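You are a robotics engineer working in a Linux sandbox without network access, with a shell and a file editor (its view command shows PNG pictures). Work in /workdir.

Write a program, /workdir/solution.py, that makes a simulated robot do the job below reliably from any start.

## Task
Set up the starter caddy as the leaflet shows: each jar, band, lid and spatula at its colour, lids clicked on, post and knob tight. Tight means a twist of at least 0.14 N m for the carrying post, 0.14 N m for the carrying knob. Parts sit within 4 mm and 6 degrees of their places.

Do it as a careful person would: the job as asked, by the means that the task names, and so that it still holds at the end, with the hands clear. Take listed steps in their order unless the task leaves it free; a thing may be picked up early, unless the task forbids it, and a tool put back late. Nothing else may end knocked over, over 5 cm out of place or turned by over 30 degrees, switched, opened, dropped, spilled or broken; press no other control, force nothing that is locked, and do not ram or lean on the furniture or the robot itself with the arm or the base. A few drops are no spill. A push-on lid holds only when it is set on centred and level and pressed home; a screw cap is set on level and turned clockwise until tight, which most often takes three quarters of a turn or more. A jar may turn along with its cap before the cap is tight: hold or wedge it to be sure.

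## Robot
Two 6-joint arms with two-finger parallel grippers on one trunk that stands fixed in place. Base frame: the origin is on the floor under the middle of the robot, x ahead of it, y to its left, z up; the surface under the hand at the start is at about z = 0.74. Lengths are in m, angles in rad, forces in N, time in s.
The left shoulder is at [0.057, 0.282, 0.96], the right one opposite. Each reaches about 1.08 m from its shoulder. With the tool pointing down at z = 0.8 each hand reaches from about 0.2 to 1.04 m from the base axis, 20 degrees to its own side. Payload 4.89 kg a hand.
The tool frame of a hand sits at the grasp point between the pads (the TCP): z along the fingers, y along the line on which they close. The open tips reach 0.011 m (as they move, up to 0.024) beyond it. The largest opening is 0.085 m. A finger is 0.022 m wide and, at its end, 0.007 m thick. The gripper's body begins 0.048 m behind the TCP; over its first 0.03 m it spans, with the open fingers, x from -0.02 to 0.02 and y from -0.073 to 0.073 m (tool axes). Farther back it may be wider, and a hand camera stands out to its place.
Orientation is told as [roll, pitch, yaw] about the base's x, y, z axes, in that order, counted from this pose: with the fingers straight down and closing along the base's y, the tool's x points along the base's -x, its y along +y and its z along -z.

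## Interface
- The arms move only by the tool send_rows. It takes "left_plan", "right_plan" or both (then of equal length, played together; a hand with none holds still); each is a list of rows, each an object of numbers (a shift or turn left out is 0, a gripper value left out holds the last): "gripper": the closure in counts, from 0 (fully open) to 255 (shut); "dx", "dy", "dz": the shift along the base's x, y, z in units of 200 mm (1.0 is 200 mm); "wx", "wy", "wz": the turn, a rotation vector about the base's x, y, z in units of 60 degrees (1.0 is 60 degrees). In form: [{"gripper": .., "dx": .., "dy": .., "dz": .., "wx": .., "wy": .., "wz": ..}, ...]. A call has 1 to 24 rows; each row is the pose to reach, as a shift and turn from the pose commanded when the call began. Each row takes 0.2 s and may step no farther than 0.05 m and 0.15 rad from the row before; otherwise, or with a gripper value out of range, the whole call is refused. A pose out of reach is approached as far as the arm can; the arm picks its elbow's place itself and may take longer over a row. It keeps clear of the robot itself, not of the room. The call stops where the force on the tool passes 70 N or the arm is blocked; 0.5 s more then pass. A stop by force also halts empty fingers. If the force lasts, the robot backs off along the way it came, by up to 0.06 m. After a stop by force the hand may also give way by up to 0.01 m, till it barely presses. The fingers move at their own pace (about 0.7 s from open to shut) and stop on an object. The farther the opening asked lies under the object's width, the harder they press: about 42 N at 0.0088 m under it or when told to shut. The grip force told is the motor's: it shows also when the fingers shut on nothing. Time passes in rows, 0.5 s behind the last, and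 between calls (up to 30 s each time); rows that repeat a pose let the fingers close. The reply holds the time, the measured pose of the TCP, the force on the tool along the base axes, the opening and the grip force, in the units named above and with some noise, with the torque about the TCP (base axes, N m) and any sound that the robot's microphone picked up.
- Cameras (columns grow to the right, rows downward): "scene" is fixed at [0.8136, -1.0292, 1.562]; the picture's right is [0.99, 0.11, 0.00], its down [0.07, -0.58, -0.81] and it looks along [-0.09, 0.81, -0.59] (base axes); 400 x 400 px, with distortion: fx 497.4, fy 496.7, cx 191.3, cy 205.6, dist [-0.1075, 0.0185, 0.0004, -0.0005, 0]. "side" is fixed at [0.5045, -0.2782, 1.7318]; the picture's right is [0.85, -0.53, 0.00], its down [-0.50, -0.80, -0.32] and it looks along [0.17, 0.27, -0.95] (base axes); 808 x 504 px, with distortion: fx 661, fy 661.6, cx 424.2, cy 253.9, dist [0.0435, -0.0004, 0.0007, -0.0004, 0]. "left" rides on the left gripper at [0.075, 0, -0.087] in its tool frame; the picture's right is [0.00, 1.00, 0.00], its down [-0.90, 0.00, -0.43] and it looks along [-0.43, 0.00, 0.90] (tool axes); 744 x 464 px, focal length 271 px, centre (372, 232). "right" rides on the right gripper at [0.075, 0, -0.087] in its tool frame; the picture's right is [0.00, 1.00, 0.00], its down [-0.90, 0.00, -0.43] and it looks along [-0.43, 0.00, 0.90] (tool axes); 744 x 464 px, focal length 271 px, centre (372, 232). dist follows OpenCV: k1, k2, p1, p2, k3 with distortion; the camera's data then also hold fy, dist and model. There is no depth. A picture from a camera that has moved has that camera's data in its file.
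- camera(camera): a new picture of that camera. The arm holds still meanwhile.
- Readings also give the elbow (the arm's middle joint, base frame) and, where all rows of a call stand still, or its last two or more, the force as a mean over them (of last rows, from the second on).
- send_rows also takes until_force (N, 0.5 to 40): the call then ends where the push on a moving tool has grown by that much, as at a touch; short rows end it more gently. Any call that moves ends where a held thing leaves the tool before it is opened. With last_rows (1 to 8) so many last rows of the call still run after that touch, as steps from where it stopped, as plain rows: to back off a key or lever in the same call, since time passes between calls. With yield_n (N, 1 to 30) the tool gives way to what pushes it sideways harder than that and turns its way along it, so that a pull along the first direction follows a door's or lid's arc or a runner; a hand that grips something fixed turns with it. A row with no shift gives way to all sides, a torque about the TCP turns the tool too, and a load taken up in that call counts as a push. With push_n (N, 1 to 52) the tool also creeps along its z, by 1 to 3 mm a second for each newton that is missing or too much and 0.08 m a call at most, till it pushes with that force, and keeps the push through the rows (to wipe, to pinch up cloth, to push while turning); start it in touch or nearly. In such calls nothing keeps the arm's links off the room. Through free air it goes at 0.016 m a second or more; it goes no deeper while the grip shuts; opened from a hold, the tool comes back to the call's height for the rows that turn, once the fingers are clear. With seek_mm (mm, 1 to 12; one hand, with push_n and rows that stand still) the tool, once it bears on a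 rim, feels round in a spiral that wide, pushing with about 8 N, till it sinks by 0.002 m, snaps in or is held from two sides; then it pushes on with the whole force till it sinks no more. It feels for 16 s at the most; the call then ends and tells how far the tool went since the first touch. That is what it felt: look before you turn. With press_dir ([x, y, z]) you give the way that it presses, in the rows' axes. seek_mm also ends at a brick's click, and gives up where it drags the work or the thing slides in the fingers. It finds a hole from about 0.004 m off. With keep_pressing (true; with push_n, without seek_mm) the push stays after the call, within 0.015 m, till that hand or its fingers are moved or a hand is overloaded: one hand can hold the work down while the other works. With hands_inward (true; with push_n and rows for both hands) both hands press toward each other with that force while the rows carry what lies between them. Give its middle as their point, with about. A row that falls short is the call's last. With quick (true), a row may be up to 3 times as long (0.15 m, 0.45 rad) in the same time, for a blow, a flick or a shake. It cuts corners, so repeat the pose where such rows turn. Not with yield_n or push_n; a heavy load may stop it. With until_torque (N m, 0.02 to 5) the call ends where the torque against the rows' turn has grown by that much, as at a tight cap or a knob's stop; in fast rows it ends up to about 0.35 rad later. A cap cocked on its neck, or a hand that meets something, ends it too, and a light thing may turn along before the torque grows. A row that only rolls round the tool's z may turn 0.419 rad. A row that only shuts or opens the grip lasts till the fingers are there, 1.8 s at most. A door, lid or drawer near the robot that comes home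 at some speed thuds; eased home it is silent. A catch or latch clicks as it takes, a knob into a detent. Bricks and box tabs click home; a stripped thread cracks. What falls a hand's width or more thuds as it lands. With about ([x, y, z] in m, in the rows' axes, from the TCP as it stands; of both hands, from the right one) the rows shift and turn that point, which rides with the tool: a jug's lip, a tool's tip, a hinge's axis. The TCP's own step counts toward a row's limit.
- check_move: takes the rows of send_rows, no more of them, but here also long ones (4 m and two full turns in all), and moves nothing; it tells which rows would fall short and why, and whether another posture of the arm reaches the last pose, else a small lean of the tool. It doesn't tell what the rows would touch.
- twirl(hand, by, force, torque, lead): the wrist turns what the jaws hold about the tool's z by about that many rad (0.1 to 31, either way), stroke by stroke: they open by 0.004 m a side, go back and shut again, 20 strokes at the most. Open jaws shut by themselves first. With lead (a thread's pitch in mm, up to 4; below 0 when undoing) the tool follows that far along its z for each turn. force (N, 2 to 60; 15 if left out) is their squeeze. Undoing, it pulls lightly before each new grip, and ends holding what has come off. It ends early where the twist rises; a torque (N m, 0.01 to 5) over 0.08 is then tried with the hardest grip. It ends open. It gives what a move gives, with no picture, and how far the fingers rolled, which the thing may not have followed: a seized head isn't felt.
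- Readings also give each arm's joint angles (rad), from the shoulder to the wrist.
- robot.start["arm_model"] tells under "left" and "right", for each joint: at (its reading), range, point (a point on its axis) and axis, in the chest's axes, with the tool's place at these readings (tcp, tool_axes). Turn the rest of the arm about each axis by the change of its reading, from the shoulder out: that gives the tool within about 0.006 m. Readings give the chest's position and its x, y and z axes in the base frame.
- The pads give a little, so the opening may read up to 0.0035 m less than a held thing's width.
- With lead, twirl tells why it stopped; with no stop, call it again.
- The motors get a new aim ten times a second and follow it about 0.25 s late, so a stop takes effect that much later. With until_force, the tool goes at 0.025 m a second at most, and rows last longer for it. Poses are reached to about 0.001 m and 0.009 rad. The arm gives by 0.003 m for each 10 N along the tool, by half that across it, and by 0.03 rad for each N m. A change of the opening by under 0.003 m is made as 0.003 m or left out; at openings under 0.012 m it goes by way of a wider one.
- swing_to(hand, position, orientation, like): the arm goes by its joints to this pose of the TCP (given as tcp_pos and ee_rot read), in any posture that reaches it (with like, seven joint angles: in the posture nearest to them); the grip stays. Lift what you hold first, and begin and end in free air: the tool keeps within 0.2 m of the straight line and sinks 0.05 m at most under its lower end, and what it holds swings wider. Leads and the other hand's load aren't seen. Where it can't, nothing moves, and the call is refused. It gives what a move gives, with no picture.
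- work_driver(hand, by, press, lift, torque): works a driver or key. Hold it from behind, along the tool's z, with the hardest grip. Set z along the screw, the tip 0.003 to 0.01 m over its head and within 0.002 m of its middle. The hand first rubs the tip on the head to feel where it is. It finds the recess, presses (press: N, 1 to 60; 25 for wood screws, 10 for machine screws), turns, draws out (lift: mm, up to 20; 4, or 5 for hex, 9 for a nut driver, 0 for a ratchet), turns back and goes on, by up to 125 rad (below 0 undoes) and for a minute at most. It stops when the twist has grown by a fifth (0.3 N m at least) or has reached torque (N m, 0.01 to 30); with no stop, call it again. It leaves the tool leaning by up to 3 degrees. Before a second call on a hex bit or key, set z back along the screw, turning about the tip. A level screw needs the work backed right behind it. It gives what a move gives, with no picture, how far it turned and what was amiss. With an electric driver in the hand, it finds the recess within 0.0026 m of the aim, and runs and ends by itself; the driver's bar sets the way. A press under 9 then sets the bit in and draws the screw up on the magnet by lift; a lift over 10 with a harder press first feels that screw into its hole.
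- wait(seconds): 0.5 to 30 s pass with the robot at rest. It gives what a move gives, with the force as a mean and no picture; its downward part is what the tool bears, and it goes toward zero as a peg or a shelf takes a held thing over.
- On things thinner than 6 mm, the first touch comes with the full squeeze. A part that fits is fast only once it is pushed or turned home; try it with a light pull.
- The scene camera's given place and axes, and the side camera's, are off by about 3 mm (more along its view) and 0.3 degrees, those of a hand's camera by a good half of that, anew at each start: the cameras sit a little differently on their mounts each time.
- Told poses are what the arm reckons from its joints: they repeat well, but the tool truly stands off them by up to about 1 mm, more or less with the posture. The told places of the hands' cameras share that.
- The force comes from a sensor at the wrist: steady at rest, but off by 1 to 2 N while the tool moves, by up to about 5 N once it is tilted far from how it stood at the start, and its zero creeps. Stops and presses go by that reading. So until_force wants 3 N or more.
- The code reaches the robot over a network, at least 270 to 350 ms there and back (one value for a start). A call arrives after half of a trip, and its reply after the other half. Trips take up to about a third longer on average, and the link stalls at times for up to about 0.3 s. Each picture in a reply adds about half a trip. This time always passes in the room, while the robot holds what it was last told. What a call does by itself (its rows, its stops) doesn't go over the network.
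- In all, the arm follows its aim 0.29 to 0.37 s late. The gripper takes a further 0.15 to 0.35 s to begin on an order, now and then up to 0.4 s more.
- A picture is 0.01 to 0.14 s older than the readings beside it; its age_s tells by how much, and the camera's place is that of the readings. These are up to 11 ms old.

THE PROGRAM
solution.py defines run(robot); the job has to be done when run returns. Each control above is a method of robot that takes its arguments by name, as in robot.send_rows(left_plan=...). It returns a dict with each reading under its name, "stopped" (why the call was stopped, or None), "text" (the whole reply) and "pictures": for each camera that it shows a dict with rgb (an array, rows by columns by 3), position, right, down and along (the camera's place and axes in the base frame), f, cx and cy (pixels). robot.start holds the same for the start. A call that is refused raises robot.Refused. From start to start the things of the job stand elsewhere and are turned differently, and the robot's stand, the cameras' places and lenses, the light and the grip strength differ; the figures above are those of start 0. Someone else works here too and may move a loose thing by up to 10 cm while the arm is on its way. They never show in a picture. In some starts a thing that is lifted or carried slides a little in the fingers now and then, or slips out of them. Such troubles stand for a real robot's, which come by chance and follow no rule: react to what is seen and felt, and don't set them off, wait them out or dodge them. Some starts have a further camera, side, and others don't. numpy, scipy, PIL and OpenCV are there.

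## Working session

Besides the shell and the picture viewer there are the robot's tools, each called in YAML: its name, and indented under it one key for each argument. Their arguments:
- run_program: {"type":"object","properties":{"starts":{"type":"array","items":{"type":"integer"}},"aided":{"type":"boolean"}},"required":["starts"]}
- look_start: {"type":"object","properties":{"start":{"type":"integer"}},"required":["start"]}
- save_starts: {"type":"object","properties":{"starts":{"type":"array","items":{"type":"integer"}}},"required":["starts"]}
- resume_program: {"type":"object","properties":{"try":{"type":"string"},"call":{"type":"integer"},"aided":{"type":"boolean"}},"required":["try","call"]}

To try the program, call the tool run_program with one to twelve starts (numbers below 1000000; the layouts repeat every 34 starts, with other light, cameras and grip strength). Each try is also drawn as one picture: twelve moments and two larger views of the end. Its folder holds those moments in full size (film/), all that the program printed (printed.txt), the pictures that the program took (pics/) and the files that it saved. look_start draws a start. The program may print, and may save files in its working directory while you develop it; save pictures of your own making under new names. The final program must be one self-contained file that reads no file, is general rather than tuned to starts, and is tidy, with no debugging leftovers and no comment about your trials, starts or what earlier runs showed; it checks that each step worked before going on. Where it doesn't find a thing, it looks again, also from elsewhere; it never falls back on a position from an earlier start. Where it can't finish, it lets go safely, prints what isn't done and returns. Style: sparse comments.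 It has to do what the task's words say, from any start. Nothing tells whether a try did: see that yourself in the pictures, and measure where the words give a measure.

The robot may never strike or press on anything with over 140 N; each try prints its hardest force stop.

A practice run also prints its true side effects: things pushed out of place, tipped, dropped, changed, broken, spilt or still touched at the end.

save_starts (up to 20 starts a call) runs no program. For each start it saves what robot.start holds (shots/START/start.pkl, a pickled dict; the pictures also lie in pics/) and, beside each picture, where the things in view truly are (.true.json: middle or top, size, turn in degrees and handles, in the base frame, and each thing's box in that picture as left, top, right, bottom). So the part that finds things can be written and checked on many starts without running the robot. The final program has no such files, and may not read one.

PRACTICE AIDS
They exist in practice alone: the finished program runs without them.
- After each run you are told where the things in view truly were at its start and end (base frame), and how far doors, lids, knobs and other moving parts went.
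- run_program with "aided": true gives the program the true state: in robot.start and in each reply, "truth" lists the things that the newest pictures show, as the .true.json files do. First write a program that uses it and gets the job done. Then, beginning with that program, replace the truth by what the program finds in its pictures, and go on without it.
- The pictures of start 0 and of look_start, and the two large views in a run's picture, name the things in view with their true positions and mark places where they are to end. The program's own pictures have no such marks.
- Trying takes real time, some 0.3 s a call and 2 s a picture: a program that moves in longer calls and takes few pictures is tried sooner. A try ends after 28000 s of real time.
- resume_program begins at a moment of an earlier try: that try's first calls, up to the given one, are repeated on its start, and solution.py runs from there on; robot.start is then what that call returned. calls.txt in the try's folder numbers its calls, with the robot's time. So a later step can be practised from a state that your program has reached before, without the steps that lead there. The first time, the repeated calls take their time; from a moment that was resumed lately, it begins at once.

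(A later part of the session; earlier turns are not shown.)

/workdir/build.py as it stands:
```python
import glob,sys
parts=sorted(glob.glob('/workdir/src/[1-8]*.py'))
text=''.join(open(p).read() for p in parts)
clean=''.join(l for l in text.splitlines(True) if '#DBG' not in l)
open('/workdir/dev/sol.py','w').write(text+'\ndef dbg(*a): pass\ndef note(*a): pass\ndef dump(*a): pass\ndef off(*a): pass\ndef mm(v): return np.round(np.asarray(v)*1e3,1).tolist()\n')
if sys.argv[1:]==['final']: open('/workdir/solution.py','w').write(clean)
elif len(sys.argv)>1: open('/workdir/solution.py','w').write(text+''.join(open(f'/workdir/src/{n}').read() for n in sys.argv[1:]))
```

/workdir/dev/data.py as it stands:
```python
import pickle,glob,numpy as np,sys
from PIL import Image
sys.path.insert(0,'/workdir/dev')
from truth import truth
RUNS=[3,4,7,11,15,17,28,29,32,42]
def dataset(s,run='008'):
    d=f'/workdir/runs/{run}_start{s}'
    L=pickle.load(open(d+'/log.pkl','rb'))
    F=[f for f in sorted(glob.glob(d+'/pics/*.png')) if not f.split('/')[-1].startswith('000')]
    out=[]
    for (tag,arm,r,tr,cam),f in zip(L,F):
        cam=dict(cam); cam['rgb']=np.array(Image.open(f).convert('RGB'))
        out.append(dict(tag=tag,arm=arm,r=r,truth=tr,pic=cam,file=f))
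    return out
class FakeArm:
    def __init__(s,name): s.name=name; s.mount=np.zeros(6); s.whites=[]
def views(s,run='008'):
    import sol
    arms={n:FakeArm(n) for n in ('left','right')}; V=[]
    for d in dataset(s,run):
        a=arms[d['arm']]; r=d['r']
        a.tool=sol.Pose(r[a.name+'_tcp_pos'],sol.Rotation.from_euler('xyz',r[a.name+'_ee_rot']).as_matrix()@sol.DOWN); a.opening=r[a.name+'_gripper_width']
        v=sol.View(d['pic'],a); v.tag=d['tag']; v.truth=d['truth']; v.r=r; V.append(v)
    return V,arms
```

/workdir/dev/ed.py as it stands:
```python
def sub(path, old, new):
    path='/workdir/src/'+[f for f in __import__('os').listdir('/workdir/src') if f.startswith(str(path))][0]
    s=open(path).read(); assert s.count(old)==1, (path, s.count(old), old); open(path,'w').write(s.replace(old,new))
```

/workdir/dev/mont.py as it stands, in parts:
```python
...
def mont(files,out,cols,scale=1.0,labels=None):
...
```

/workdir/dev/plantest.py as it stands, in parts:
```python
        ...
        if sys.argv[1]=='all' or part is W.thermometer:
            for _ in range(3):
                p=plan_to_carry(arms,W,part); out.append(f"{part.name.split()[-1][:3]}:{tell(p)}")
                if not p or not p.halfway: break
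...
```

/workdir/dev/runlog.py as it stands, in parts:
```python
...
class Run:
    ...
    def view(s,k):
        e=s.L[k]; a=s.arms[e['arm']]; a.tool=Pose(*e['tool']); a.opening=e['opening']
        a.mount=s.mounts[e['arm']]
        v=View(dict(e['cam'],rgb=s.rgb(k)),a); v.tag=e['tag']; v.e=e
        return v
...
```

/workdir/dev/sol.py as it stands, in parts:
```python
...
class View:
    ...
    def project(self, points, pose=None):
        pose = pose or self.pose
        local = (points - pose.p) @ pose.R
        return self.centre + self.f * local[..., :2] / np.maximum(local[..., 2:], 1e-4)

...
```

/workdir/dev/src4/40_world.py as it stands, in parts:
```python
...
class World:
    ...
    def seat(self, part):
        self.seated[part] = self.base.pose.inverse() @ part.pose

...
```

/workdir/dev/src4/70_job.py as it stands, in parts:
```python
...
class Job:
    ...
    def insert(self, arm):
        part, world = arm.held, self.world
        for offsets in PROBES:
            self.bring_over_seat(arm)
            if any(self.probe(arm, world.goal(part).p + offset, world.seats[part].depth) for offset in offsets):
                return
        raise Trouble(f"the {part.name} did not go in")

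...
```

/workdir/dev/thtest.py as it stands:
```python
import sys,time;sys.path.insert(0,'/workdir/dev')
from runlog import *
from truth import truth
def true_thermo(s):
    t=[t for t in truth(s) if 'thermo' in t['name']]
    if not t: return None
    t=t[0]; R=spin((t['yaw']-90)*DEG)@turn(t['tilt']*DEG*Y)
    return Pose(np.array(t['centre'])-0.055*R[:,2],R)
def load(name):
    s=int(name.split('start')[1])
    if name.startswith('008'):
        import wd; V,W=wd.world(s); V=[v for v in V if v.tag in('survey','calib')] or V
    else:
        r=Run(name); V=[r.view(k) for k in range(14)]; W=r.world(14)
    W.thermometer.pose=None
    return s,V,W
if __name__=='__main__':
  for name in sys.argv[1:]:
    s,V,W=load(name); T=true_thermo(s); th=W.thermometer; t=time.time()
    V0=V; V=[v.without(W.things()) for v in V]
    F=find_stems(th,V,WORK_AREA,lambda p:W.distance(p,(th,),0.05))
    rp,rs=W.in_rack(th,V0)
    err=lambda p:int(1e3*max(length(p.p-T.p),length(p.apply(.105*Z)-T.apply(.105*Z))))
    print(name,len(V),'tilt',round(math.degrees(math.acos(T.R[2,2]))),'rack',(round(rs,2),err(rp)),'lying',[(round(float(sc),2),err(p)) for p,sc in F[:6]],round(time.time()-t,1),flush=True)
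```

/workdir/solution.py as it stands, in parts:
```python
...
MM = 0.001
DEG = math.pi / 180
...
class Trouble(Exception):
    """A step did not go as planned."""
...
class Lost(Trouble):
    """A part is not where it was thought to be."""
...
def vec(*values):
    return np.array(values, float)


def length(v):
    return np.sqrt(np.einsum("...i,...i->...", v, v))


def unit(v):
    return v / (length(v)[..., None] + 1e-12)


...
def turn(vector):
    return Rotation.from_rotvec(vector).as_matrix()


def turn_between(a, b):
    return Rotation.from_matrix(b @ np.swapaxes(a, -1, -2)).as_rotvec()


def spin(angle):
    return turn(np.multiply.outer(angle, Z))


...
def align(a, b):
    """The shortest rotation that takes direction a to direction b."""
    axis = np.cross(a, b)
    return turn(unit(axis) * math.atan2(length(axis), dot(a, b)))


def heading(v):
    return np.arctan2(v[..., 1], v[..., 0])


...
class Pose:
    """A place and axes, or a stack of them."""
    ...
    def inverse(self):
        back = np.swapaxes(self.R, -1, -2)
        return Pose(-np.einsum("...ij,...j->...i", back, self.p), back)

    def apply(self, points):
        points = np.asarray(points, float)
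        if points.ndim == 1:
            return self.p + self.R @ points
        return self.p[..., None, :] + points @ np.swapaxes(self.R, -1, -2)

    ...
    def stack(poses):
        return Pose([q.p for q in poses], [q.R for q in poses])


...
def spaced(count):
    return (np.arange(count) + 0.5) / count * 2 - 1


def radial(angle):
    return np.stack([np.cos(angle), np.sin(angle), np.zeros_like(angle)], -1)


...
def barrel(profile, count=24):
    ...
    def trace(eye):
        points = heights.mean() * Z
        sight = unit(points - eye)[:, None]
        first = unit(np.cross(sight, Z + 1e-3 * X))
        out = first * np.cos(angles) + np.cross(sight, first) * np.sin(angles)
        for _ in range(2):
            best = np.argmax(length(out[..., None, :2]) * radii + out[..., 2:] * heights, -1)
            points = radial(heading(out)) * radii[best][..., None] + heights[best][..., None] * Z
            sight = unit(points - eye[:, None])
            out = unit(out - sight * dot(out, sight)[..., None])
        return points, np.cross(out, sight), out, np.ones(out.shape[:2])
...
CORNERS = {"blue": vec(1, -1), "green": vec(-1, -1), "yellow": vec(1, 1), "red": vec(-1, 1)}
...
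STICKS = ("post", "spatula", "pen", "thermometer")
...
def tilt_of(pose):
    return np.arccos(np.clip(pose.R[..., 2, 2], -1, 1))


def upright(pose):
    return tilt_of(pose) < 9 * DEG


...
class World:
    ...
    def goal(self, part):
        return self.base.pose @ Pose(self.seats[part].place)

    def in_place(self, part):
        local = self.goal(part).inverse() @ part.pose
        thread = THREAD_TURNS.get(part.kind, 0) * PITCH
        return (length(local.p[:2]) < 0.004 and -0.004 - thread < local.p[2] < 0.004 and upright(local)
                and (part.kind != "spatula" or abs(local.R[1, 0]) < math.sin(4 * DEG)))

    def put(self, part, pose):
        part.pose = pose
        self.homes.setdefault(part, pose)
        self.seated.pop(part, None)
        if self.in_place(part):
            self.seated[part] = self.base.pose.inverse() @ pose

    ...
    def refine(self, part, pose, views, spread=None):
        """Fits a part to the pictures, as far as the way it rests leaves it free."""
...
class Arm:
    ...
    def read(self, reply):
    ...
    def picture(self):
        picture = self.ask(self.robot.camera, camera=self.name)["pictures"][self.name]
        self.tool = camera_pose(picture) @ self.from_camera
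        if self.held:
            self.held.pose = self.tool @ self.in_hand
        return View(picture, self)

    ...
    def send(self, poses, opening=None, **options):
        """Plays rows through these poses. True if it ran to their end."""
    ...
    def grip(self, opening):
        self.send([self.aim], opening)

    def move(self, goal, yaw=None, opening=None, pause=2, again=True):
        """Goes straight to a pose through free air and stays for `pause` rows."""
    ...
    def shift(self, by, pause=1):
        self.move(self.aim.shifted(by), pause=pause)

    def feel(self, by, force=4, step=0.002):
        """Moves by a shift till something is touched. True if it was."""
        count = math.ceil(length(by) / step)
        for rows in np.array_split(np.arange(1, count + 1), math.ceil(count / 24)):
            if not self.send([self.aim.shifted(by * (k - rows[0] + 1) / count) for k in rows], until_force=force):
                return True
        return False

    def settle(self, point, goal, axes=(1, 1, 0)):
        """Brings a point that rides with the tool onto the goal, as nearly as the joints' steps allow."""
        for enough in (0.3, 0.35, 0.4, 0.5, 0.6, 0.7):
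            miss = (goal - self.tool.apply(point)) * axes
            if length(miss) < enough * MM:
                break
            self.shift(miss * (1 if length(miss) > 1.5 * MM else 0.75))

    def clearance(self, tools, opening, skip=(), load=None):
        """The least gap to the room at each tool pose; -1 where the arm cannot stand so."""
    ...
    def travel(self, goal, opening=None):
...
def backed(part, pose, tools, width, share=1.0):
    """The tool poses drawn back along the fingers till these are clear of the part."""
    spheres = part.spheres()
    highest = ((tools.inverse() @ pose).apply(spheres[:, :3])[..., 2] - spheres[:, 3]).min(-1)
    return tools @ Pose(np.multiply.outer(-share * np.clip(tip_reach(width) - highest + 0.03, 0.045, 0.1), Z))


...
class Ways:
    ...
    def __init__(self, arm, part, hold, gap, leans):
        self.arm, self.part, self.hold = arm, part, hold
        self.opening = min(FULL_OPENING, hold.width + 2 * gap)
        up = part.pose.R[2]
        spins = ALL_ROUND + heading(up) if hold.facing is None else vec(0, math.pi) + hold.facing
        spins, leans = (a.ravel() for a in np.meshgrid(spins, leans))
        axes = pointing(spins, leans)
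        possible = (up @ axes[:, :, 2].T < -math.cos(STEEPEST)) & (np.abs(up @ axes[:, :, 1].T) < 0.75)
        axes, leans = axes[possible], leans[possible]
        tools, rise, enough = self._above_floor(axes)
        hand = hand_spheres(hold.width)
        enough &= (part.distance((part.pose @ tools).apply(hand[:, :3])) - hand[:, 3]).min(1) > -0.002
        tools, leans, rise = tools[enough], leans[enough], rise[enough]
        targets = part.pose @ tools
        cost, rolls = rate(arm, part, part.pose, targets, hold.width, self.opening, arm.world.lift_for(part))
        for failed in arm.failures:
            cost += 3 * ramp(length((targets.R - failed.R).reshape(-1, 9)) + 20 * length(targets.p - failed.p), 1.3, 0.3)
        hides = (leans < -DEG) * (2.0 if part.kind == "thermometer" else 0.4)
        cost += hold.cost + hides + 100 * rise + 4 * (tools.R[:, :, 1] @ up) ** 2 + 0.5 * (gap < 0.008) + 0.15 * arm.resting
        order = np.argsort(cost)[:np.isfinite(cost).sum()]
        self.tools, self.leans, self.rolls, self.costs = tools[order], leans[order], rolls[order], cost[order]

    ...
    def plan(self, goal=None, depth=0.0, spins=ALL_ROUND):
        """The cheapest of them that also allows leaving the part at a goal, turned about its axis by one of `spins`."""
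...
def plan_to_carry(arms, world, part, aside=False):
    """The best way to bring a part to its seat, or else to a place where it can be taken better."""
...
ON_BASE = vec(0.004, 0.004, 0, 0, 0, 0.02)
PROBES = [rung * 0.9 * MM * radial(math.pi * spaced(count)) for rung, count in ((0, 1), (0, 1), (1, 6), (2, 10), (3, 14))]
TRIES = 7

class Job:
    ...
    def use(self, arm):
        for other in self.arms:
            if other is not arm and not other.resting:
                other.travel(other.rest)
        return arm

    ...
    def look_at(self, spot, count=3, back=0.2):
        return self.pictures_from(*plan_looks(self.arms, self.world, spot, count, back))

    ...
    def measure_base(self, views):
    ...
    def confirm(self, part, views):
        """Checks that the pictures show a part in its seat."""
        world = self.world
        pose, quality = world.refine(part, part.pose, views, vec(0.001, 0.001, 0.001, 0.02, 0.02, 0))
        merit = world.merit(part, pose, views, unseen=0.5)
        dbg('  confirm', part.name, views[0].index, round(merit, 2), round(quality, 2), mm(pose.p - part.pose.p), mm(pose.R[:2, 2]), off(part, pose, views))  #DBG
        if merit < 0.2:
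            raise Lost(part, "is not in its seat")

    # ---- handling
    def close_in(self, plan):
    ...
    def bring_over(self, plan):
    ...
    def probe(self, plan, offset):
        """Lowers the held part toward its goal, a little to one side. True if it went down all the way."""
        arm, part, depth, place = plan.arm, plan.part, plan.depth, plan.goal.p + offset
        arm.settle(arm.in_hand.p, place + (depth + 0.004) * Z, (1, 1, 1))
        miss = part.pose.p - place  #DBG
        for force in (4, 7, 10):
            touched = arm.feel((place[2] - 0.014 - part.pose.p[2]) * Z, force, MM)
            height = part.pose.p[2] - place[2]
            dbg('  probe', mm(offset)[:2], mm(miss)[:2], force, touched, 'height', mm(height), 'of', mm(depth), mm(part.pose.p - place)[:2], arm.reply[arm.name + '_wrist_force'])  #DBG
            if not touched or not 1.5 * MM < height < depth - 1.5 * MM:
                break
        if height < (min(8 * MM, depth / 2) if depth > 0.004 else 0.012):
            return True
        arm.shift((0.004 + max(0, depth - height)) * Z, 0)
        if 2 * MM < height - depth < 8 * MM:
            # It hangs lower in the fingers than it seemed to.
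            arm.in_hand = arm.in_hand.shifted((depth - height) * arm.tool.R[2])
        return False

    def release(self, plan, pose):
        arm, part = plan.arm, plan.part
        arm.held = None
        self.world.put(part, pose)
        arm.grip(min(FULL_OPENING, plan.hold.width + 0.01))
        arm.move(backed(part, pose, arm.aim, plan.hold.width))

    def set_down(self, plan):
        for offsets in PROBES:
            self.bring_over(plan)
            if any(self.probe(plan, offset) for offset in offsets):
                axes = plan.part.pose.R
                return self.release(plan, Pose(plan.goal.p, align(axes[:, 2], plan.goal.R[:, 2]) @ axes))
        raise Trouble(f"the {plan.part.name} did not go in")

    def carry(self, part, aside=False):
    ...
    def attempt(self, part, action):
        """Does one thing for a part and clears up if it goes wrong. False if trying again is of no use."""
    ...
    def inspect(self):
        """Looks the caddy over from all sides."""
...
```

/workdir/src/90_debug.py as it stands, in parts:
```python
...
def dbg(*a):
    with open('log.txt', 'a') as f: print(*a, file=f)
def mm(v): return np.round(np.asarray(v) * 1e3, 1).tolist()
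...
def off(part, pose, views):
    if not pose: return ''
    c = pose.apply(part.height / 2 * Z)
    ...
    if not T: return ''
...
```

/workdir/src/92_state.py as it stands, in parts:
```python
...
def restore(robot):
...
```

```bash
cd /workdir; ls /tmp/w 2>/dev/null | head -3; (timeout 550 python dev/plantest.py t 013_start35 013_start37 013_start38 013_start43 013_start48 013_start54 > /tmp/p1 2>&1 & timeout 550 python dev/plantest.py t 013_start56 013_start58 013_start61 013_start65 013_start66 013_start68 008_start7 008_start11 008_start15 008_start29 > /tmp/p2 2>&1; wait); cat /tmp/p1 /tmp/p2; grep -v "cand\|^found\|gripped\|  base" runs/013_start35/log.txt | grep -A14 "^thermometer" | cut -c1-160
```

```text
11.pkl
15.pkl
17.pkl
013_start35 1.8 the:r w36 l41 roll-0 c2.8
013_start37 4.4 the:r w5 l116 roll-0 c9.1 HALF | the:l w36 l41 roll-0 c2.4
013_start38 19.9 the:r w36 l38 roll-20 c6.1
013_start43 0.7 the:r w36 l7 roll1 c0.4
013_start48 2.3 the:r w36 l52 roll-0 c2.9
013_start54 0.8 the:r w36 l0 roll1 c0.4
013_start56 1.6 the:l w36 l45 roll-0 c3.3
013_start58 2.5 the:l w36 l41 roll-0 c2.4
013_start61 0.4 the:l w36 l52 roll-10 c3.5
013_start65 1.0 the:r w36 l52 roll10 c3.3
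013_start66 1.5 the:l w36 l49 roll10 c4.0
013_start68 0.7 the:r w36 l41 roll-30 c5.7
008_start7 1.5 the:r w36 l41 roll-0 c2.9
008_start11 0.7 the:l w36 l41 roll-20 c4.5
008_start15 0.5 the:r w36 l45 roll20 c5.6
008_start29 0.7 the:r w36 l0 roll0 c0.3
thermometer t 1355 right lean -39 w 36.0 54.0 cost 0.2
  sight 100 0.53 0.59 [1.9, 1.4, -0.5] tilt [-803.3, 572.6]
  hold 102 0.33 [-0.7, 0.5, 0.0] | slid 0.41 0.23 [38.1, 0.6, 24.4] 18.6 
  hold 103 0.41 [0.6, 0.0, 0.1] | slid 0.59 1.0 [2.7, 0.5, 7.0] 3.9 SLID
  hold 104 1.0 [0.1, 0.1, -0.0] | slid 0.57 0.54 [6.5, -0.1, -3.5] 2.6 
  probe [0.2, -0.1] 4 True height 16.9 of 22.0 [0.4, 0.1] [-2.6, -0.1, 1.9]
  probe [0.2, -0.1] 7 True height 16.9 of 22.0 [0.5, 0.1] [-2.8, 0.0, 2.1]
  probe [0.2, -0.1] 10 True height 16.9 of 22.0 [0.6, -0.0] [-3.1, 0.1, 2.2]
  hold 105 1.0 [0.0, 0.0, 0.0] | slid 0.55 0.67 [5.8, -0.2, -3.4] 2.3 
  probe [-0.2, -0.3] 4 True height 17.2 of 22.0 [0.1, -0.0] [-2.9, 0.1, 2.5]
  probe [-0.2, -0.3] 7 True height 17.2 of 22.0 [0.2, -0.0] [-2.7, 0.5, 2.5]
  probe [-0.2, -0.3] 10 True height 17.2 of 22.0 [-0.0, 0.1] [-2.9, 0.4, 2.7]
  hold 106 0.98 [0.0, -0.0, -0.0] | slid 0.58 0.65 [6.5, -0.2, -3.9] 2.5 
  probe [0.3, 0.2] 4 True height 16.9 of 22.0 [0.2, 0.4] [-2.8, -0.2, 1.9]
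  probe [0.3, 0.2] 7 True height 16.9 of 22.0 [0.2, 0.4] [-2.8, -0.1, 2.3]
```

```bash
cd /workdir; python - <<'E'
import sys; sys.path.insert(0,'dev')
from ed import sub
sub(70,'''PROBES = [rung * 0.9 * MM * radial(math.pi * spaced(count)) for rung, count in ((0, 1), (0, 1), (1, 6), (2, 10), (3, 14))]
''','''# Steps along and across the camera's line of sight, along which it is least sure.
PROBES = [(0, 0)] + sorted(((a + b % 2 / 2, b * 0.87) for a in range(-4, 5) for b in range(-2, 3)),
                           key=lambda step: math.hypot(step[0] / 1.6, step[1]))[:23]
''')
sub(70,'''        miss = part.pose.p - place  #DBG
        for force in (4, 7, 10):
            touched = arm.feel((place[2] - 0.014 - part.pose.p[2]) * Z, force, MM)
            height = part.pose.p[2] - place[2]
            dbg('  probe', mm(offset)[:2], mm(miss)[:2], force, touched, 'height', mm(height), 'of', mm(depth), mm(part.pose.p - place)[:2], arm.reply[arm.name + '_wrist_force'])  #DBG
            if not touched or not 1.5 * MM < height < depth - 1.5 * MM:
                break
        if height < (min(8 * MM, depth / 2) if depth > 0.004 else 0.012):
            return True
''','''        entered = depth - (6 if part.kind in STICKS and depth > 0.012 else 1.5) * MM
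        miss = part.pose.p - place  #DBG
        for force in (4, 7, 10):
            touched = arm.feel((place[2] - 0.014 - part.pose.p[2]) * Z, force, MM)
            height = part.pose.p[2] - place[2]
            dbg('  probe', mm(offset)[:2], mm(miss)[:2], force, touched, 'height', mm(height), 'of', mm(depth), mm(part.pose.p - place)[:2], arm.reply[arm.name + '_wrist_force'])  #DBG
            if not 1.5 * MM < height < entered:
                break
        if touched and height < (min(8 * MM, depth / 2) if depth > 0.004 else 0.012):
            return True
''')
sub(70,'''    def set_down(self, plan):
        for offsets in PROBES:
            self.bring_over(plan)
            if any(self.probe(plan, offset) for offset in offsets):
                axes = plan.part.pose.R
                return self.release(plan, Pose(plan.goal.p, align(axes[:, 2], plan.goal.R[:, 2]) @ axes))
        raise Trouble(f"the {plan.part.name} did not go in")
''','''    def prop(self, plan):
        """Leans the top-heavy thermometer on the wall of its hole, so that it tips no farther when it is let go."""
        arm, axes, dial = plan.arm, plan.part.pose.R, plan.hold.height * Z
        foot = vec(*plan.goal.p[:2], plan.part.pose.p[2] + 2 * MM)
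        ways = [plan.goal.R @ (*corner, 0) for corner in CORNERS.values()]
        poses = Pose.stack([Pose(foot + 0.7 * MM * way, align(axes[:, 2], Z + 0.024 * way) @ axes) for way in ways])
        pose = poses[arm.clearance(poses @ arm.in_hand.inverse(), plan.hold.width + 0.01, (plan.part,)).argmax()]
        arm.shift(2 * MM * Z)
        arm.move(pose @ arm.in_hand.inverse(), pause=1)
        arm.settle(arm.in_hand.apply(dial), pose.apply(dial))
        arm.feel(-4 * MM * Z, 3, MM)
        dbg('  prop', mm(plan.goal.R.T @ (pose.apply(dial) - plan.goal.p)), mm(plan.goal.R.T @ (plan.part.pose.apply(dial) - plan.goal.p)), arm.reply[arm.name + '_wrist_force'])  #DBG
        return Pose(vec(*pose.p[:2], plan.goal.p[2]), pose.R)

    def set_down(self, plan):
        arm, part = plan.arm, plan.part
        pointed = part.kind == "thermometer"
        for step in PROBES:
            self.bring_over(plan)
            if self.probe(plan, spin(heading(arm.tool.R[:, 0])) @ (*step, 0) * (2.6 if pointed else 0.9) * MM):
                if pointed and not plan.halfway:
                    return self.release(plan, self.prop(plan))
                return self.release(plan, Pose(plan.goal.p, align(part.pose.R[:, 2], plan.goal.R[:, 2]) @ part.pose.R))
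        raise Trouble(f"the {part.name} did not go in")
''')
sub(70,'''        """Checks that the pictures show a part in its seat."""
        world = self.world
        pose, quality = world.refine(part, part.pose, views, vec(0.001, 0.001, 0.001, 0.02, 0.02, 0))
''','''        """Checks that the pictures show a part in its seat; several pictures also tell how it leans there."""
        world = self.world
        pose, quality = world.refine(part, part.pose, views, vec(0.001, 0.001, 0.001, 0.02, 0.02, 0.04 * (part.kind == "spatula")))
''')
sub(70,'''mm(pose.p - part.pose.p), mm(pose.R[:2, 2]), off(part, pose, views))  #DBG
        if merit < 0.2:
            raise Lost(part, "is not in its seat")
''','''mm(pose.p - part.pose.p), mm(pose.R[:2, 2]), 'mid', mm((world.goal(part).inverse() @ pose).apply(part.height / 2 * Z))[:2], round(heading(world.goal(part).R.T @ pose.R[:, 0]) / DEG) if part.kind == 'spatula' else '', off(part, pose, views))  #DBG
        if merit < 0.2:
            raise Lost(part, "is not in its seat")
        if len(views) > 2 and part.kind in STICKS and part not in self.fast:
            world.put(part, pose)
            if part not in world.seated:
                raise Trouble(f"the {part.name} stands askew")
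''')
sub(70,'''        for _ in range(2):
            for step in world.steps:''','''        for _ in range(3):
            for step in world.steps:''')
sub(40,'''        return (length(local.p[:2]) < 0.004 and -0.004 - thread < local.p[2] < 0.004 and upright(local)
                and (part.kind != "spatula" or abs(local.R[1, 0]) < math.sin(4 * DEG)))''','''        return (length(local.apply(part.height / 2 * Z)[:2]) < 0.004 and -0.004 - thread < local.p[2] < 0.004
                and tilt_of(local) < 6 * DEG and (part.kind != "spatula" or abs(local.R[1, 0]) < math.sin(5 * DEG)))''')
sub(60,'''(2.0 if part.kind == "thermometer" else 0.4)''','''(4.0 if part.kind == "thermometer" else 0.4)''')
E
cat > src/91_exp.py <<'E'


def experiment(robot):
    job = restore(robot); world = job.world; th = world.thermometer
    def measure():
        views = job.look_at(world.goal(th).p + 0.07 * Z, 2, 0.12)
        job.measure_base(views)
        starts = [world.goal(th) @ Pose(0.011 * Z, turn(radial(np.array(a * DEG)) * 4 * DEG)) @ Pose(-0.011 * Z) for a in range(0, 360, 45)]
        p, q = max((world.refine(th, s, views, vec(.001, .001, .0003, .03, .03, 0)) for s in starts), key=lambda r: r[1])
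        l = world.goal(th).inverse() @ p
        T = views[-1].entry['truth']; t = [t for t in T if 'thermo' in t['name']]; b = [t for t in T if 'base' in t['name']]
        tr = t and b and (mm(spin(-b[0]['yaw'] * DEG) @ (np.array(t[0]['centre']) - b[0]['centre']) - (0, -0.062, 0.041)), t[0]['tilt'], t[0]['foot_top_z'])
        dbg('RESULT q', round(q, 2), 'tilt', round(tilt_of(l) / DEG, 1), 'dir', round(heading(l.R[:, 2]) / DEG), 'mid', mm(l.apply(0.055 * Z)), 'true', tr)
        world.put(th, p); world.seated.pop(th, None)
    measure()
    for k in range(6):
        job.attempt(th, job.carry)
        if k == 5: robot.wait(seconds=30); robot.wait(seconds=30)
        measure()
        for a in job.arms: a.failures = [job.plan.target] if k % 2 else []
    world.put(th, th.pose)
    job.inspect()
_run = experiment
E
python build.py 90_debug.py 92_state.py 91_exp.py; python -c "import ast;ast.parse(open('solution.py').read())"
```

```text
(no output)
```

resume_program:
  try: "015_start35"
  call: 601
  aided: true

```text
start 35: the program ran to its end; ended at 2259 s after 409 calls; force stops 0; side effects: none; picture: runs/017_start35/film.png
truly, at the start (base frame, m): caddy base middle [0.703, 0.097, 0.76], turned -44.0 degrees; rye starter jar middle [0.515, 0.067, 0.779], turned 153.0 degrees; level band middle [0.789, -0.068, 0.746], turned -26.0 degrees; jar spatula middle [0.876, -0.114, 0.812], turned -45.0 degrees; wheat starter jar middle [0.769, 0.297, 0.779], turned 81.0 degrees; level band middle [0.603, -0.053, 0.746], turned -166.0 degrees; jar spatula middle [0.965, -0.025, 0.812], turned -45.0 degrees; spelt starter jar middle [0.514, 0.219, 0.779], turned 40.0 degrees; level band middle [0.943, 0.069, 0.746], turned -39.0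 degrees; jar spatula middle [0.817, -0.173, 0.812], turned -45.0 degrees; barley starter jar middle [0.627, 0.292, 0.779], turned 84.0 degrees; level band middle [0.868, 0.005, 0.746], turned -40.0 degrees; jar spatula middle [0.906, -0.084, 0.812], turned -45.0 degrees; long thermometer middle [0.764, -0.209, 0.75], turned -126.0 degrees; marker pen middle [0.846, -0.144, 0.81], turned -45.0 degrees; jar lid middle [0.645, 0.475, 0.748], turned -34.0 degrees
truly, at the end (base frame, m): caddy base middle [0.703, 0.097, 0.76], turned -44.0 degrees; rye starter jar middle [0.696, 0.162, 0.789], turned 163.0 degrees; level band middle [0.696, 0.163, 0.796], turned 43.0 degrees; jar spatula middle [0.659, 0.199, 0.812], turned -45.0 degrees; wheat starter jar middle [0.768, 0.093, 0.789], turned 30.0 degrees; level band middle [0.768, 0.093, 0.796], turned -96.0 degrees; jar spatula middle [0.807, 0.056, 0.812], turned -45.0 degrees; spelt starter jar middle [0.639, 0.101, 0.789], turned 40.0 degrees; level band middle [0.638, 0.101, 0.796], turned -39.0 degrees; jar spatula middle [0.601, 0.139, 0.812], turned -45.0 degrees; barley starter jar middle [0.711, 0.032, 0.789], turned 44.0 degrees; level band middle [0.711, 0.031, 0.796], turned -150.0 degrees; jar spatula middle [0.749, -0.004, 0.812], turned -45.0 degrees; long thermometer middle [0.655, 0.052, 0.801], turned -149.0 degrees; marker pen middle [0.746, 0.141, 0.81], turned -25.0 degrees; jar lid middle [0.696, 0.162, 0.823], turned -84.0 degrees
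```

```bash
cd /workdir; grep -v "cand\|^found\|gripped\|  base" runs/017_start35/log.txt | cut -c1-200
```

```text
RESULT q 0.71 tilt 5.5 dir 39 mid [3.4, 2.9, 54.8] true ([3.9, 3.2, 0.0], 6, [0.743, 0.858])
thermometer t 1511 right lean 0 w 36.0 54.0 cost 0.3 
  sight 2 0.76 0.71 [-1.3, -1.2, -0.0] tilt [115.6, -6.5]
  hold 4 0.74 [2.6, -1.2, -0.1] 1.2 TRUE-est [1.8, 0.4, -1.0] tilt 6
  hold 5 0.75 [1.1, 0.7, -0.1] 0.8 TRUE-est [1.4, 1.1, -0.4] tilt 2
  probe [0.0, 0.0] [0.3, 0.4] 4 True height 22.1 of 22.0 [0.5, 0.3] [-0.7, 0.0, 1.0]
  hold 6 0.72 [0.8, -0.2, -0.1] 0.4 TRUE-est [2.4, 1.2, -0.4] tilt 2
  probe [0.0, 0.0] [0.1, -0.4] 4 True height 22.1 of 22.0 [0.4, -0.1] [-0.8, 0.1, 1.4]
  hold 7 0.71 [1.8, -0.0, -0.2] 0.9 TRUE-est [2.8, 1.3, 0.1] tilt 3
  probe [2.1, 1.5] [0.3, 0.5] 4 True height 22.0 of 22.0 [0.6, 0.4] [-1.2, 0.0, 1.5]
  hold 8 0.67 [1.4, 0.0, -0.1] 0.7 TRUE-est [3.0, 2.5, -0.4] tilt 4
  probe [-2.1, -1.5] [-0.2, -0.1] 4 True height 21.9 of 22.0 [-0.2, -0.1] [-0.8, 0.2, 1.2]
  hold 9 0.66 [2.0, 0.0, -0.4] 1.0 TRUE-est [4.6, 2.7, -0.5] tilt 5
  probe [-0.2, 2.6] [-0.2, -0.3] 4 True height 22.0 of 22.0 [0.0, -0.2] [-1.2, 0.3, 1.7]
  hold 10 0.69 [-11.0, -0.2, 1.1] 5.6 TRUE-est [-1.0, -0.2, 0.0] tilt 5
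  hold 11 0.82 [1.2, 0.3, -0.1] 0.7 TRUE-est [-0.2, 0.0, -0.0] tilt 0
  probe [2.4, -1.1] [-0.3, -0.3] 4 True height 21.8 of 22.0 [0.4, -0.2] [-0.8, -0.1, 1.3]
  hold 12 0.83 [-0.3, 0.2, -0.1] 0.2 TRUE-est [0.3, -0.0, -0.3] tilt 1
  probe [-2.4, 1.1] [-0.5, -0.1] 4 True height 21.7 of 22.0 [-0.8, -0.2] [-0.8, 0.6, 1.3]
  hold 13 0.78 [-0.2, -0.1, -0.0] 0.1 TRUE-est [-0.2, -0.9, -0.5] tilt 0
  probe [0.2, -2.6] [-0.1, -0.0] 4 True height -0.1 of 22.0 [0.2, 0.5] [-1.1, 0.9, 1.3]
  prop [3.2, -3.2, 106.8] [3.1, -3.4, 104.9] [-0.9, 0.3, 1.0]
  confirm thermometer 14 0.71 0.46 [-0.2, 0.3, 0.1] [9.1, -54.4] mid [2.7, -2.4]  TRUE-est [-1.1, -1.8, -0.0] tilt 6
RESULT q 0.68 tilt 6.0 dir -53 mid [2.7, -3.8, 54.6] true ([3.1, -3.1, 0.0], 6, [0.743, 0.858])
thermometer t 1668 right lean 0 w 36.0 54.0 cost 0.2 
  sight 17 0.76 0.72 [-0.5, -0.5, -0.1] tilt [-10.2, -100.0]
  hold 19 0.69 [1.6, -0.9, 0.0] 0.7 TRUE-est [0.7, 0.2, -0.0] tilt 7
  hold 20 0.78 [2.1, 0.6, -0.1] 1.2 TRUE-est [1.3, 1.5, 0.1] tilt 2
  probe [0.0, 0.0] [-0.2, -0.2] 4 True height 21.9 of 22.0 [0.1, -0.2] [-1.1, 0.3, 1.4]
  hold 21 0.77 [1.2, 0.1, -0.1] 0.6 TRUE-est [1.7, 2.0, -0.0] tilt 3
  probe [0.0, 0.0] [0.1, -0.1] 4 True height 21.6 of 22.0 [0.0, 0.1] [-1.1, 0.3, 1.7]
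  hold 22 0.73 [1.4, -0.0, -0.1] 0.7 TRUE-est [1.9, 2.4, 0.3] tilt 3
  probe [1.6, 2.1] [0.0, 0.4] 4 True height 21.5 of 22.0 [0.3, 0.4] [-1.0, 0.1, 0.9]
  hold 23 0.69 [1.2, 0.1, -0.1] 0.6 TRUE-est [2.4, 2.8, -0.5] tilt 4
  probe [-1.6, -2.1] [-0.0, 0.3] 4 True height 21.7 of 22.0 [-0.0, 0.3] [-0.6, 0.1, 1.2]
  hold 24 0.66 [-8.0, -0.1, 0.2] 4.2 TRUE-est [-0.7, -0.1, 0.0] tilt 5
  hold 25 0.82 [-1.4, -0.4, 0.4] 0.6 TRUE-est [-0.8, -1.5, 0.5] tilt 1
  probe [-1.0, 2.4] [-0.9, 0.7] 4 True height 21.2 of 22.0 [-0.7, 0.4] [-1.1, 0.4, 1.4]
  hold 26 0.87 [1.3, 0.1, -0.0] 0.7 TRUE-est [-0.2, -0.5, 0.8] tilt 1
  probe [2.6, -0.3] [-0.3, 0.3] 4 True height -0.6 of 22.0 [0.1, -0.0] [-0.6, 0.0, 1.3]
  prop [3.2, -3.2, 106.3] [3.2, -3.3, 104.4] [-0.2, 0.3, 0.8]
  confirm thermometer 27 0.62 0.4 [0.2, -0.2, -0.2] [-3.7, -29.5] mid [2.0, -2.0]  TRUE-est [-0.6, -2.7, 0.2] tilt 7
RESULT q 0.68 tilt 5.5 dir -45 mid [3.6, -3.5, 54.6] true ([3.1, -3.1, 0.0], 7, [0.743, 0.858])
thermometer t 1785 right lean 0 w 36.0 54.0 cost 0.5 
  sight 30 0.81 0.85 [-0.3, 0.1, 0.0] tilt [-3.0, -110.3]
  hold 32 0.79 [0.6, -1.1, -0.0] 0.7 TRUE-est [-0.5, -0.7, -0.3] tilt 7
  hold 33 0.86 [0.3, 0.1, 0.0] 0.3 TRUE-est [-0.7, -1.6, -0.4] tilt 0
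  probe [0.0, 0.0] [-0.0, -0.4] 4 True height -0.2 of 22.0 [0.1, 0.0] [-0.2, 0.7, 1.0]
  prop [3.2, -3.2, 106.7] [3.4, -3.3, 104.6] [-1.0, 0.7, 1.4]
  confirm thermometer 34 0.66 0.53 [0.3, -0.1, -0.0] [-0.1, -40.1] mid [2.5, -2.2]  TRUE-est [0.0, -2.3, 0.1] tilt 7
RESULT q 0.49 tilt 4.1 dir -46 mid [3.1, -2.9, 54.7] true ([3.8, -2.4, 0.0], 7, [0.744, 0.858])
thermometer t 1859 right lean 0 w 36.0 54.0 cost 0.2 
  sight 37 0.74 0.69 [-3.6, -3.9, -0.1] tilt [42.9, -68.4]
thermometer t 1867 right lean 0 w 36.0 54.0 cost 0.2 
  sight 39 0.76 0.71 [-2.5, 2.3, 0.2] tilt [65.2, -87.6]
  hold 41 0.59 [-0.5, -1.1, 0.0] 0.6 TRUE-est [2.5, 0.7, 0.1] tilt 7
  hold 42 0.65 [0.8, 1.2, 0.0] 1.0 TRUE-est [2.5, 1.0, -0.6] tilt 4
  probe [0.0, 0.0] [-0.5, -0.0] 4 True height 21.7 of 22.0 [-0.3, 0.1] [-0.6, 0.1, 1.4]
  hold 43 0.75 [0.2, 0.1, -0.0] 0.2 TRUE-est [3.0, 0.4, -0.1] tilt 3
  probe [0.0, 0.0] [-0.4, -0.1] 4 True height 21.8 of 22.0 [-0.3, -0.0] [-0.6, 0.3, 0.9]
  hold 44 0.74 [1.4, 0.2, -0.1] 0.7 TRUE-est [4.3, 0.7, 0.1] tilt 4
  probe [2.4, 1.0] [-0.5, 0.2] 4 True height 21.6 of 22.0 [0.2, -0.0] [-0.3, 0.2, 1.3]
  hold 45 0.73 [1.7, 0.1, -0.1] 0.9 TRUE-est [4.2, 1.5, 0.2] tilt 4
  probe [-2.4, -1.0] [-0.5, 0.1] 4 True height 21.9 of 22.0 [-0.1, -0.2] [-0.4, 0.5, 0.8]
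  hold 46 0.76 [1.8, 0.1, -0.1] 0.9 TRUE-est [5.4, 1.3, 0.1] tilt 5
  probe [0.4, 2.6] [0.5, 0.2] 4 True height 21.8 of 22.0 [0.6, 0.3] [-0.5, 0.5, 0.9]
  hold 47 0.72 [0.3, -0.1, -0.1] 0.2 TRUE-est [5.7, 1.1, 0.1] tilt 6
  probe [2.1, -1.6] [-0.3, -0.2] 4 True height 21.7 of 22.0 [-0.1, 0.2] [-0.3, 0.1, 1.2]
  hold 48 0.71 [1.1, -0.0, -0.1] 0.5 TRUE-est [6.3, 1.4, -0.1] tilt 6
  probe [-2.1, 1.6] [0.0, -0.6] 4 True height 21.9 of 22.0 [0.7, -0.0] [-0.1, 0.4, 1.3]
  hold 49 0.65 [-10.8, -0.3, 0.3] 5.6 TRUE-est [0.8, -0.6, -0.1] tilt 7
  hold 50 0.77 [1.2, -0.2, -0.1] 0.6 TRUE-est [1.1, 0.1, -0.0] tilt 2
  probe [-0.3, -2.6] [-0.2, 0.4] 4 True height 0.2 of 22.0 [-0.4, 0.2] [-0.3, 0.2, 1.0]
  prop [3.2, -3.2, 107.1] [3.0, -3.3, 105.1] [-0.4, 0.4, 0.9]
  confirm thermometer 51 0.77 0.52 [-0.2, 0.2, -0.2] [2.9, -47.4] mid [2.4, -2.5]  TRUE-est [-0.6, -0.9, 0.3] tilt 6
RESULT q 0.84 tilt 5.2 dir -53 mid [2.4, -3.3, 54.8] true ([2.4, -2.4, 0.0], 6, [0.744, 0.858])
thermometer t 2016 right lean 0 w 36.0 54.0 cost 0.3 
  sight 54 0.78 0.74 [-0.7, -1.1, -0.1] tilt [-8.8, -82.1]
  hold 56 0.75 [1.1, -1.3, 0.0] 0.6 TRUE-est [-0.0, 0.5, 0.5] tilt 6
  hold 57 0.78 [0.7, 0.1, 0.0] 0.5 TRUE-est [-0.3, 0.9, -0.3] tilt 2
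  probe [0.0, 0.0] [0.3, -0.0] 4 True height 21.6 of 22.0 [0.4, 0.1] [-0.3, 0.6, 0.7]
  hold 58 0.84 [0.3, 0.1, -0.0] 0.2 TRUE-est [-0.5, 0.7, -0.1] tilt 1
  probe [0.0, 0.0] [-0.3, -0.2] 4 True height 21.7 of 22.0 [-0.1, -0.3] [-0.4, 0.5, 1.1]
  hold 59 0.79 [0.6, 0.1, -0.1] 0.3 TRUE-est [0.3, 1.6, 0.5] tilt 2
  probe [0.3, 2.6] [-0.5, 0.2] 4 True height 21.8 of 22.0 [-0.2, -0.1] [-0.3, 0.7, 0.6]
  hold 60 0.8 [1.0, 0.1, -0.1] 0.6 TRUE-est [0.2, 1.8, -0.4] tilt 2
  probe [-0.3, -2.6] [-0.1, -0.2] 4 True height -0.2 of 22.0 [-0.1, 1.0] [-0.2, 0.3, 1.6]
  prop [-3.2, -3.2, 106.7] [-3.3, -3.1, 104.6] [-0.1, 0.5, 1.1]
  confirm thermometer 61 0.67 0.46 [-0.6, 0.1, 0.1] [-31.9, -1.4] mid [-2.4, -2.3]  TRUE-est [-2.3, -0.4, -0.0] tilt 7
RESULT q 0.77 tilt 6.3 dir -140 mid [-3.8, -3.4, 54.5] true ([-4.0, -3.0, 0.0], 7, [0.743, 0.858])
thermometer t 2115 right lean 0 w 36.0 54.0 cost 0.3 
  sight 64 0.79 0.78 [0.0, 1.9, -0.0] tilt [-116.7, -11.6]
  hold 66 0.83 [-0.5, -2.8, 0.1] 1.1 TRUE-est [-0.5, -0.9, -0.1] tilt 7
  hold 67 0.79 [0.9, 0.3, -0.4] 0.5 TRUE-est [0.9, -0.4, -0.6] tilt 0
  probe [0.0, 0.0] [0.0, 0.5] 4 True height 0.1 of 22.0 [-0.5, -0.8] [-0.7, 0.3, 1.0]
  prop [-3.2, -3.2, 107.1] [-3.0, -2.9, 104.9] [-0.3, -0.2, 0.6]
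  confirm thermometer 68 0.7 0.56 [-0.3, -0.5, -0.8] [-54.3, 0.6] mid [-2.7, -3.4]  TRUE-est [-1.2, -0.9, 0.9] tilt 7
RESULT q 0.81 tilt 6.2 dir -135 mid [-3.3, -3.8, 54.5] true ([-3.3, -3.7, 0.0], 7, [0.743, 0.858])
  confirm knob 71 0.8 0.68 [0.2, -0.1, -0.1] [-1.7, 1.3] mid [0.2, 0.1]  
  confirm blue lid 71 0.87 0.8 [0.3, -0.6, -1.1] [6.1, 3.3] mid [0.6, -0.2]  
  confirm green lid 71 0.85 0.81 [0.3, -0.8, -1.1] [-0.1, 0.6] mid [0.7, -0.3]  
  confirm yellow lid 71 0.77 0.85 [-0.2, -0.4, -1.2] [-3.8, 2.3] mid [0.1, -0.4]  
  confirm red lid 71 0.88 0.82 [-0.6, -0.4, -1.1] [2.3, -0.1] mid [-0.1, -0.7]  TRUE-est [-0.3, -0.7, -0.2] tilt 0
  confirm blue spatula 71 0.85 0.8 [0.5, -0.2, -0.1] [0.1, 0.7] mid [0.5, 0.3] 0 TRUE-est [-0.1, -0.3, 0.1] tilt 0
  confirm green spatula 71 0.9 0.9 [0.7, 0.4, -0.0] [-0.4, -2.1] mid [0.3, 0.6] -1 TRUE-est [-0.0, -0.7, 0.0] tilt 0
  confirm yellow spatula 71 0.81 0.79 [-0.4, -0.4, -0.1] [3.3, 4.0] mid [-0.1, -0.2] -1 TRUE-est [0.3, -0.7, 0.1] tilt 0
  confirm red spatula 71 0.85 0.79 [0.3, 0.0, -0.2] [3.3, -1.0] mid [0.4, 0.3] 0 TRUE-est [-0.2, -0.9, 0.2] tilt 0
  confirm pen 71 0.63 0.94 [-0.2, -0.4, 0.8] [0.4, -2.3] mid [0.3, -0.5]  TRUE-est [-0.6, -1.2, -0.8] tilt 0
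cpu 27
```

```bash
cd /workdir; rm -f /tmp/a.png; cat > /tmp/t.py <<'E'
import sys;sys.path.insert(0,'/workdir/dev')
from runlog import *
ims=[]
r=Run('017_start35')
for k in (4,5,9,11,13,19,20,26,33,42,50,60):
    v=r.view(k); e=r.L[k]; pose=v.tool@Pose(*e['in_hand'])
    c=v.project(pose.apply(0.012*Z)); s=7
    M=np.array([[s,0,200/2-s*c[0]],[0,s,350/2-s*c[1]]])
    im=Image.fromarray(cv2.warpAffine(v.rgb,M,(200,350),flags=cv2.INTER_CUBIC)); d=ImageDraw.Draw(im)
    u=M@[*v.project(pose.p),1]; d.ellipse([u[0]-1,u[1]-1,u[0]+1,u[1]+1],fill=(0,255,255))
    d.text((2,20),f'{k} {e["tag"][:6]}',fill=(255,0,255)); ims.append(im)
mont(ims,'/tmp/a.png',6)
E
python /tmp/t.py
```

```text
(no output)
```

View /tmp/a.png

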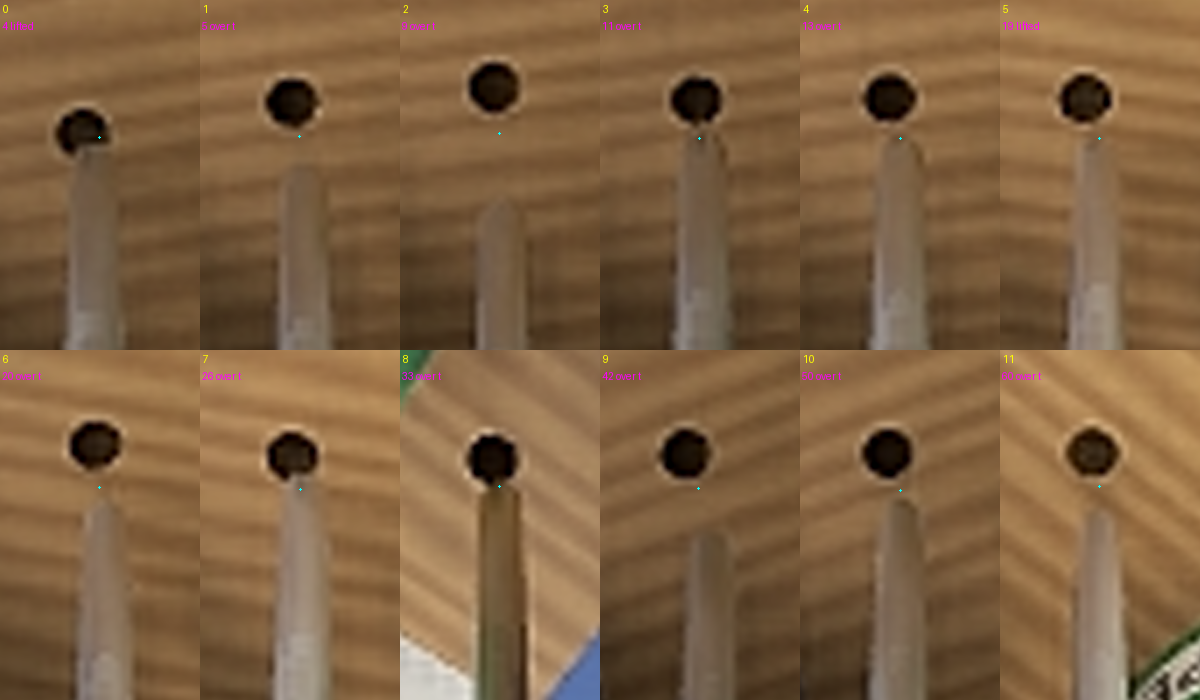

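```bash
cd /workdir
cat > src/91_exp.py <<'E'


def experiment(robot):
    job = restore(robot); world = job.world; th = world.thermometer
    def true(view):
        T = view.entry['truth']; t = [t for t in T if 'thermo' in t['name']]
        return t and (mm(world.goal(th).inverse().apply(t[0]['centre']))[:2], t[0]['tilt'])
    def measure():
        views = job.look_at(world.goal(th).p + 0.07 * Z, 2, 0.12)
        job.measure_base(views)
        starts = [world.goal(th) @ Pose(0.011 * Z, turn(radial(np.array(a * DEG)) * t * DEG)) @ Pose(-0.011 * Z) for a in range(0, 360, 45) for t in (2, 4.6, 6.5)]
        p, q = max((world.refine(th, s, views, vec(.0004, .0004, .0003, .01, .01, 0)) for s in starts), key=lambda r: r[1])
        l = world.goal(th).inverse() @ p
        dbg('RESULT q', round(q, 2), 'tilt', round(tilt_of(l) / DEG, 1), 'dir', round(heading(l.R[:, 2]) / DEG), 'foot', mm(l.p)[:2], 'mid', mm(l.apply(0.055 * Z))[:2], 'dial', mm(l.apply(0.105 * Z))[:2], 'true', true(views[-1]))
        world.put(th, p); world.seated.pop(th, None)
        return l
    l = measure()
    cases = [((0.7, 0.7), (1.7, 1.7), 0), ((-0.9, 0.6), (7.4, 1.9), 0), ((0.7, 0.7), (1.7, 1.7), 1), ((-0.9, 0.0), (7.4, 0.0), 0), ((-0.9, 0.6), (7.4, 1.9), 1),
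             ((0.6, -0.9), (1.9, 7.4), 0), ((0, 0), (0, 0), 0), ((0.0, -0.9), (0.0, 7.4), 1), ((-0.9, 0.3), (7.4, 3.0), 0)]
    for foot, dial, press in cases:
        sign = np.sign(l.R[:2, 2])
        job.plan = plan = plan_to_carry(job.arms, world, th)
        arm = job.use(plan.arm); arm.travel(plan.approach, plan.opening)
        job.close_in(plan); arm.grip(0.026)
        local, centre = arm.tool.inverse() @ th.pose, 0.105 * Z
        grasped = local.apply(centre) * (1, 0, 1)
        axes = align(local.R[:, 2], unit(grasped - local.p)) @ local.R
        in_hand = Pose(grasped - axes @ centre, axes)
        G = world.goal(th)
        f, d = G.apply(vec(*(sign * foot), 0) * MM), G.apply(vec(*(sign * dial), 105) * MM)
        now = arm.tool @ in_hand
        pose = Pose(f + 1.2 * MM * Z, align(now.R[:, 2], unit(d - f)) @ now.R)
        arm.shift(1.2 * MM * Z)
        arm.move(pose @ in_hand.inverse(), pause=1)
        for _ in range(3):
            now = arm.tool @ in_hand
            fix = align(now.R[:, 2], pose.R[:, 2])
            if length(turn_between(np.eye(3), fix)) < 0.003: break
            arm.move(Pose(arm.aim.p, fix @ arm.aim.R), pause=2)
        arm.settle(in_hand.p, pose.p)
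        if press: arm.send([arm.aim] * 6, push_n=3, press_dir=[0, 0, -1]); arm.aim = arm.tool
        else: arm.shift(-1.2 * MM * Z)
        now = G.inverse() @ arm.tool @ in_hand
        v = arm.picture()
        dbg('CASE', (sign * foot).tolist(), (sign * dial).tolist(), press, 'closing', round(heading(G.R.T @ arm.tool.R[:, 1]) / DEG), 'foot', mm(now.p), 'dial', mm(now.apply(centre))[:2], arm.reply[arm.name + '_wrist_force'], true(v))
        arm.grip(0.052)
        seq = [true(arm.picture())]
        for s in (1, 5, 30):
            robot.wait(seconds=s); seq.append(true(arm.picture()))
        dbg('   then', seq)
        arm.move(backed(th, th.pose, arm.aim, 0.036))
        l = measure()
_run = experiment
E
python build.py 90_debug.py 92_state.py 91_exp.py; python -c "import ast;ast.parse(open('solution.py').read())"
```

```text
(no output)
```

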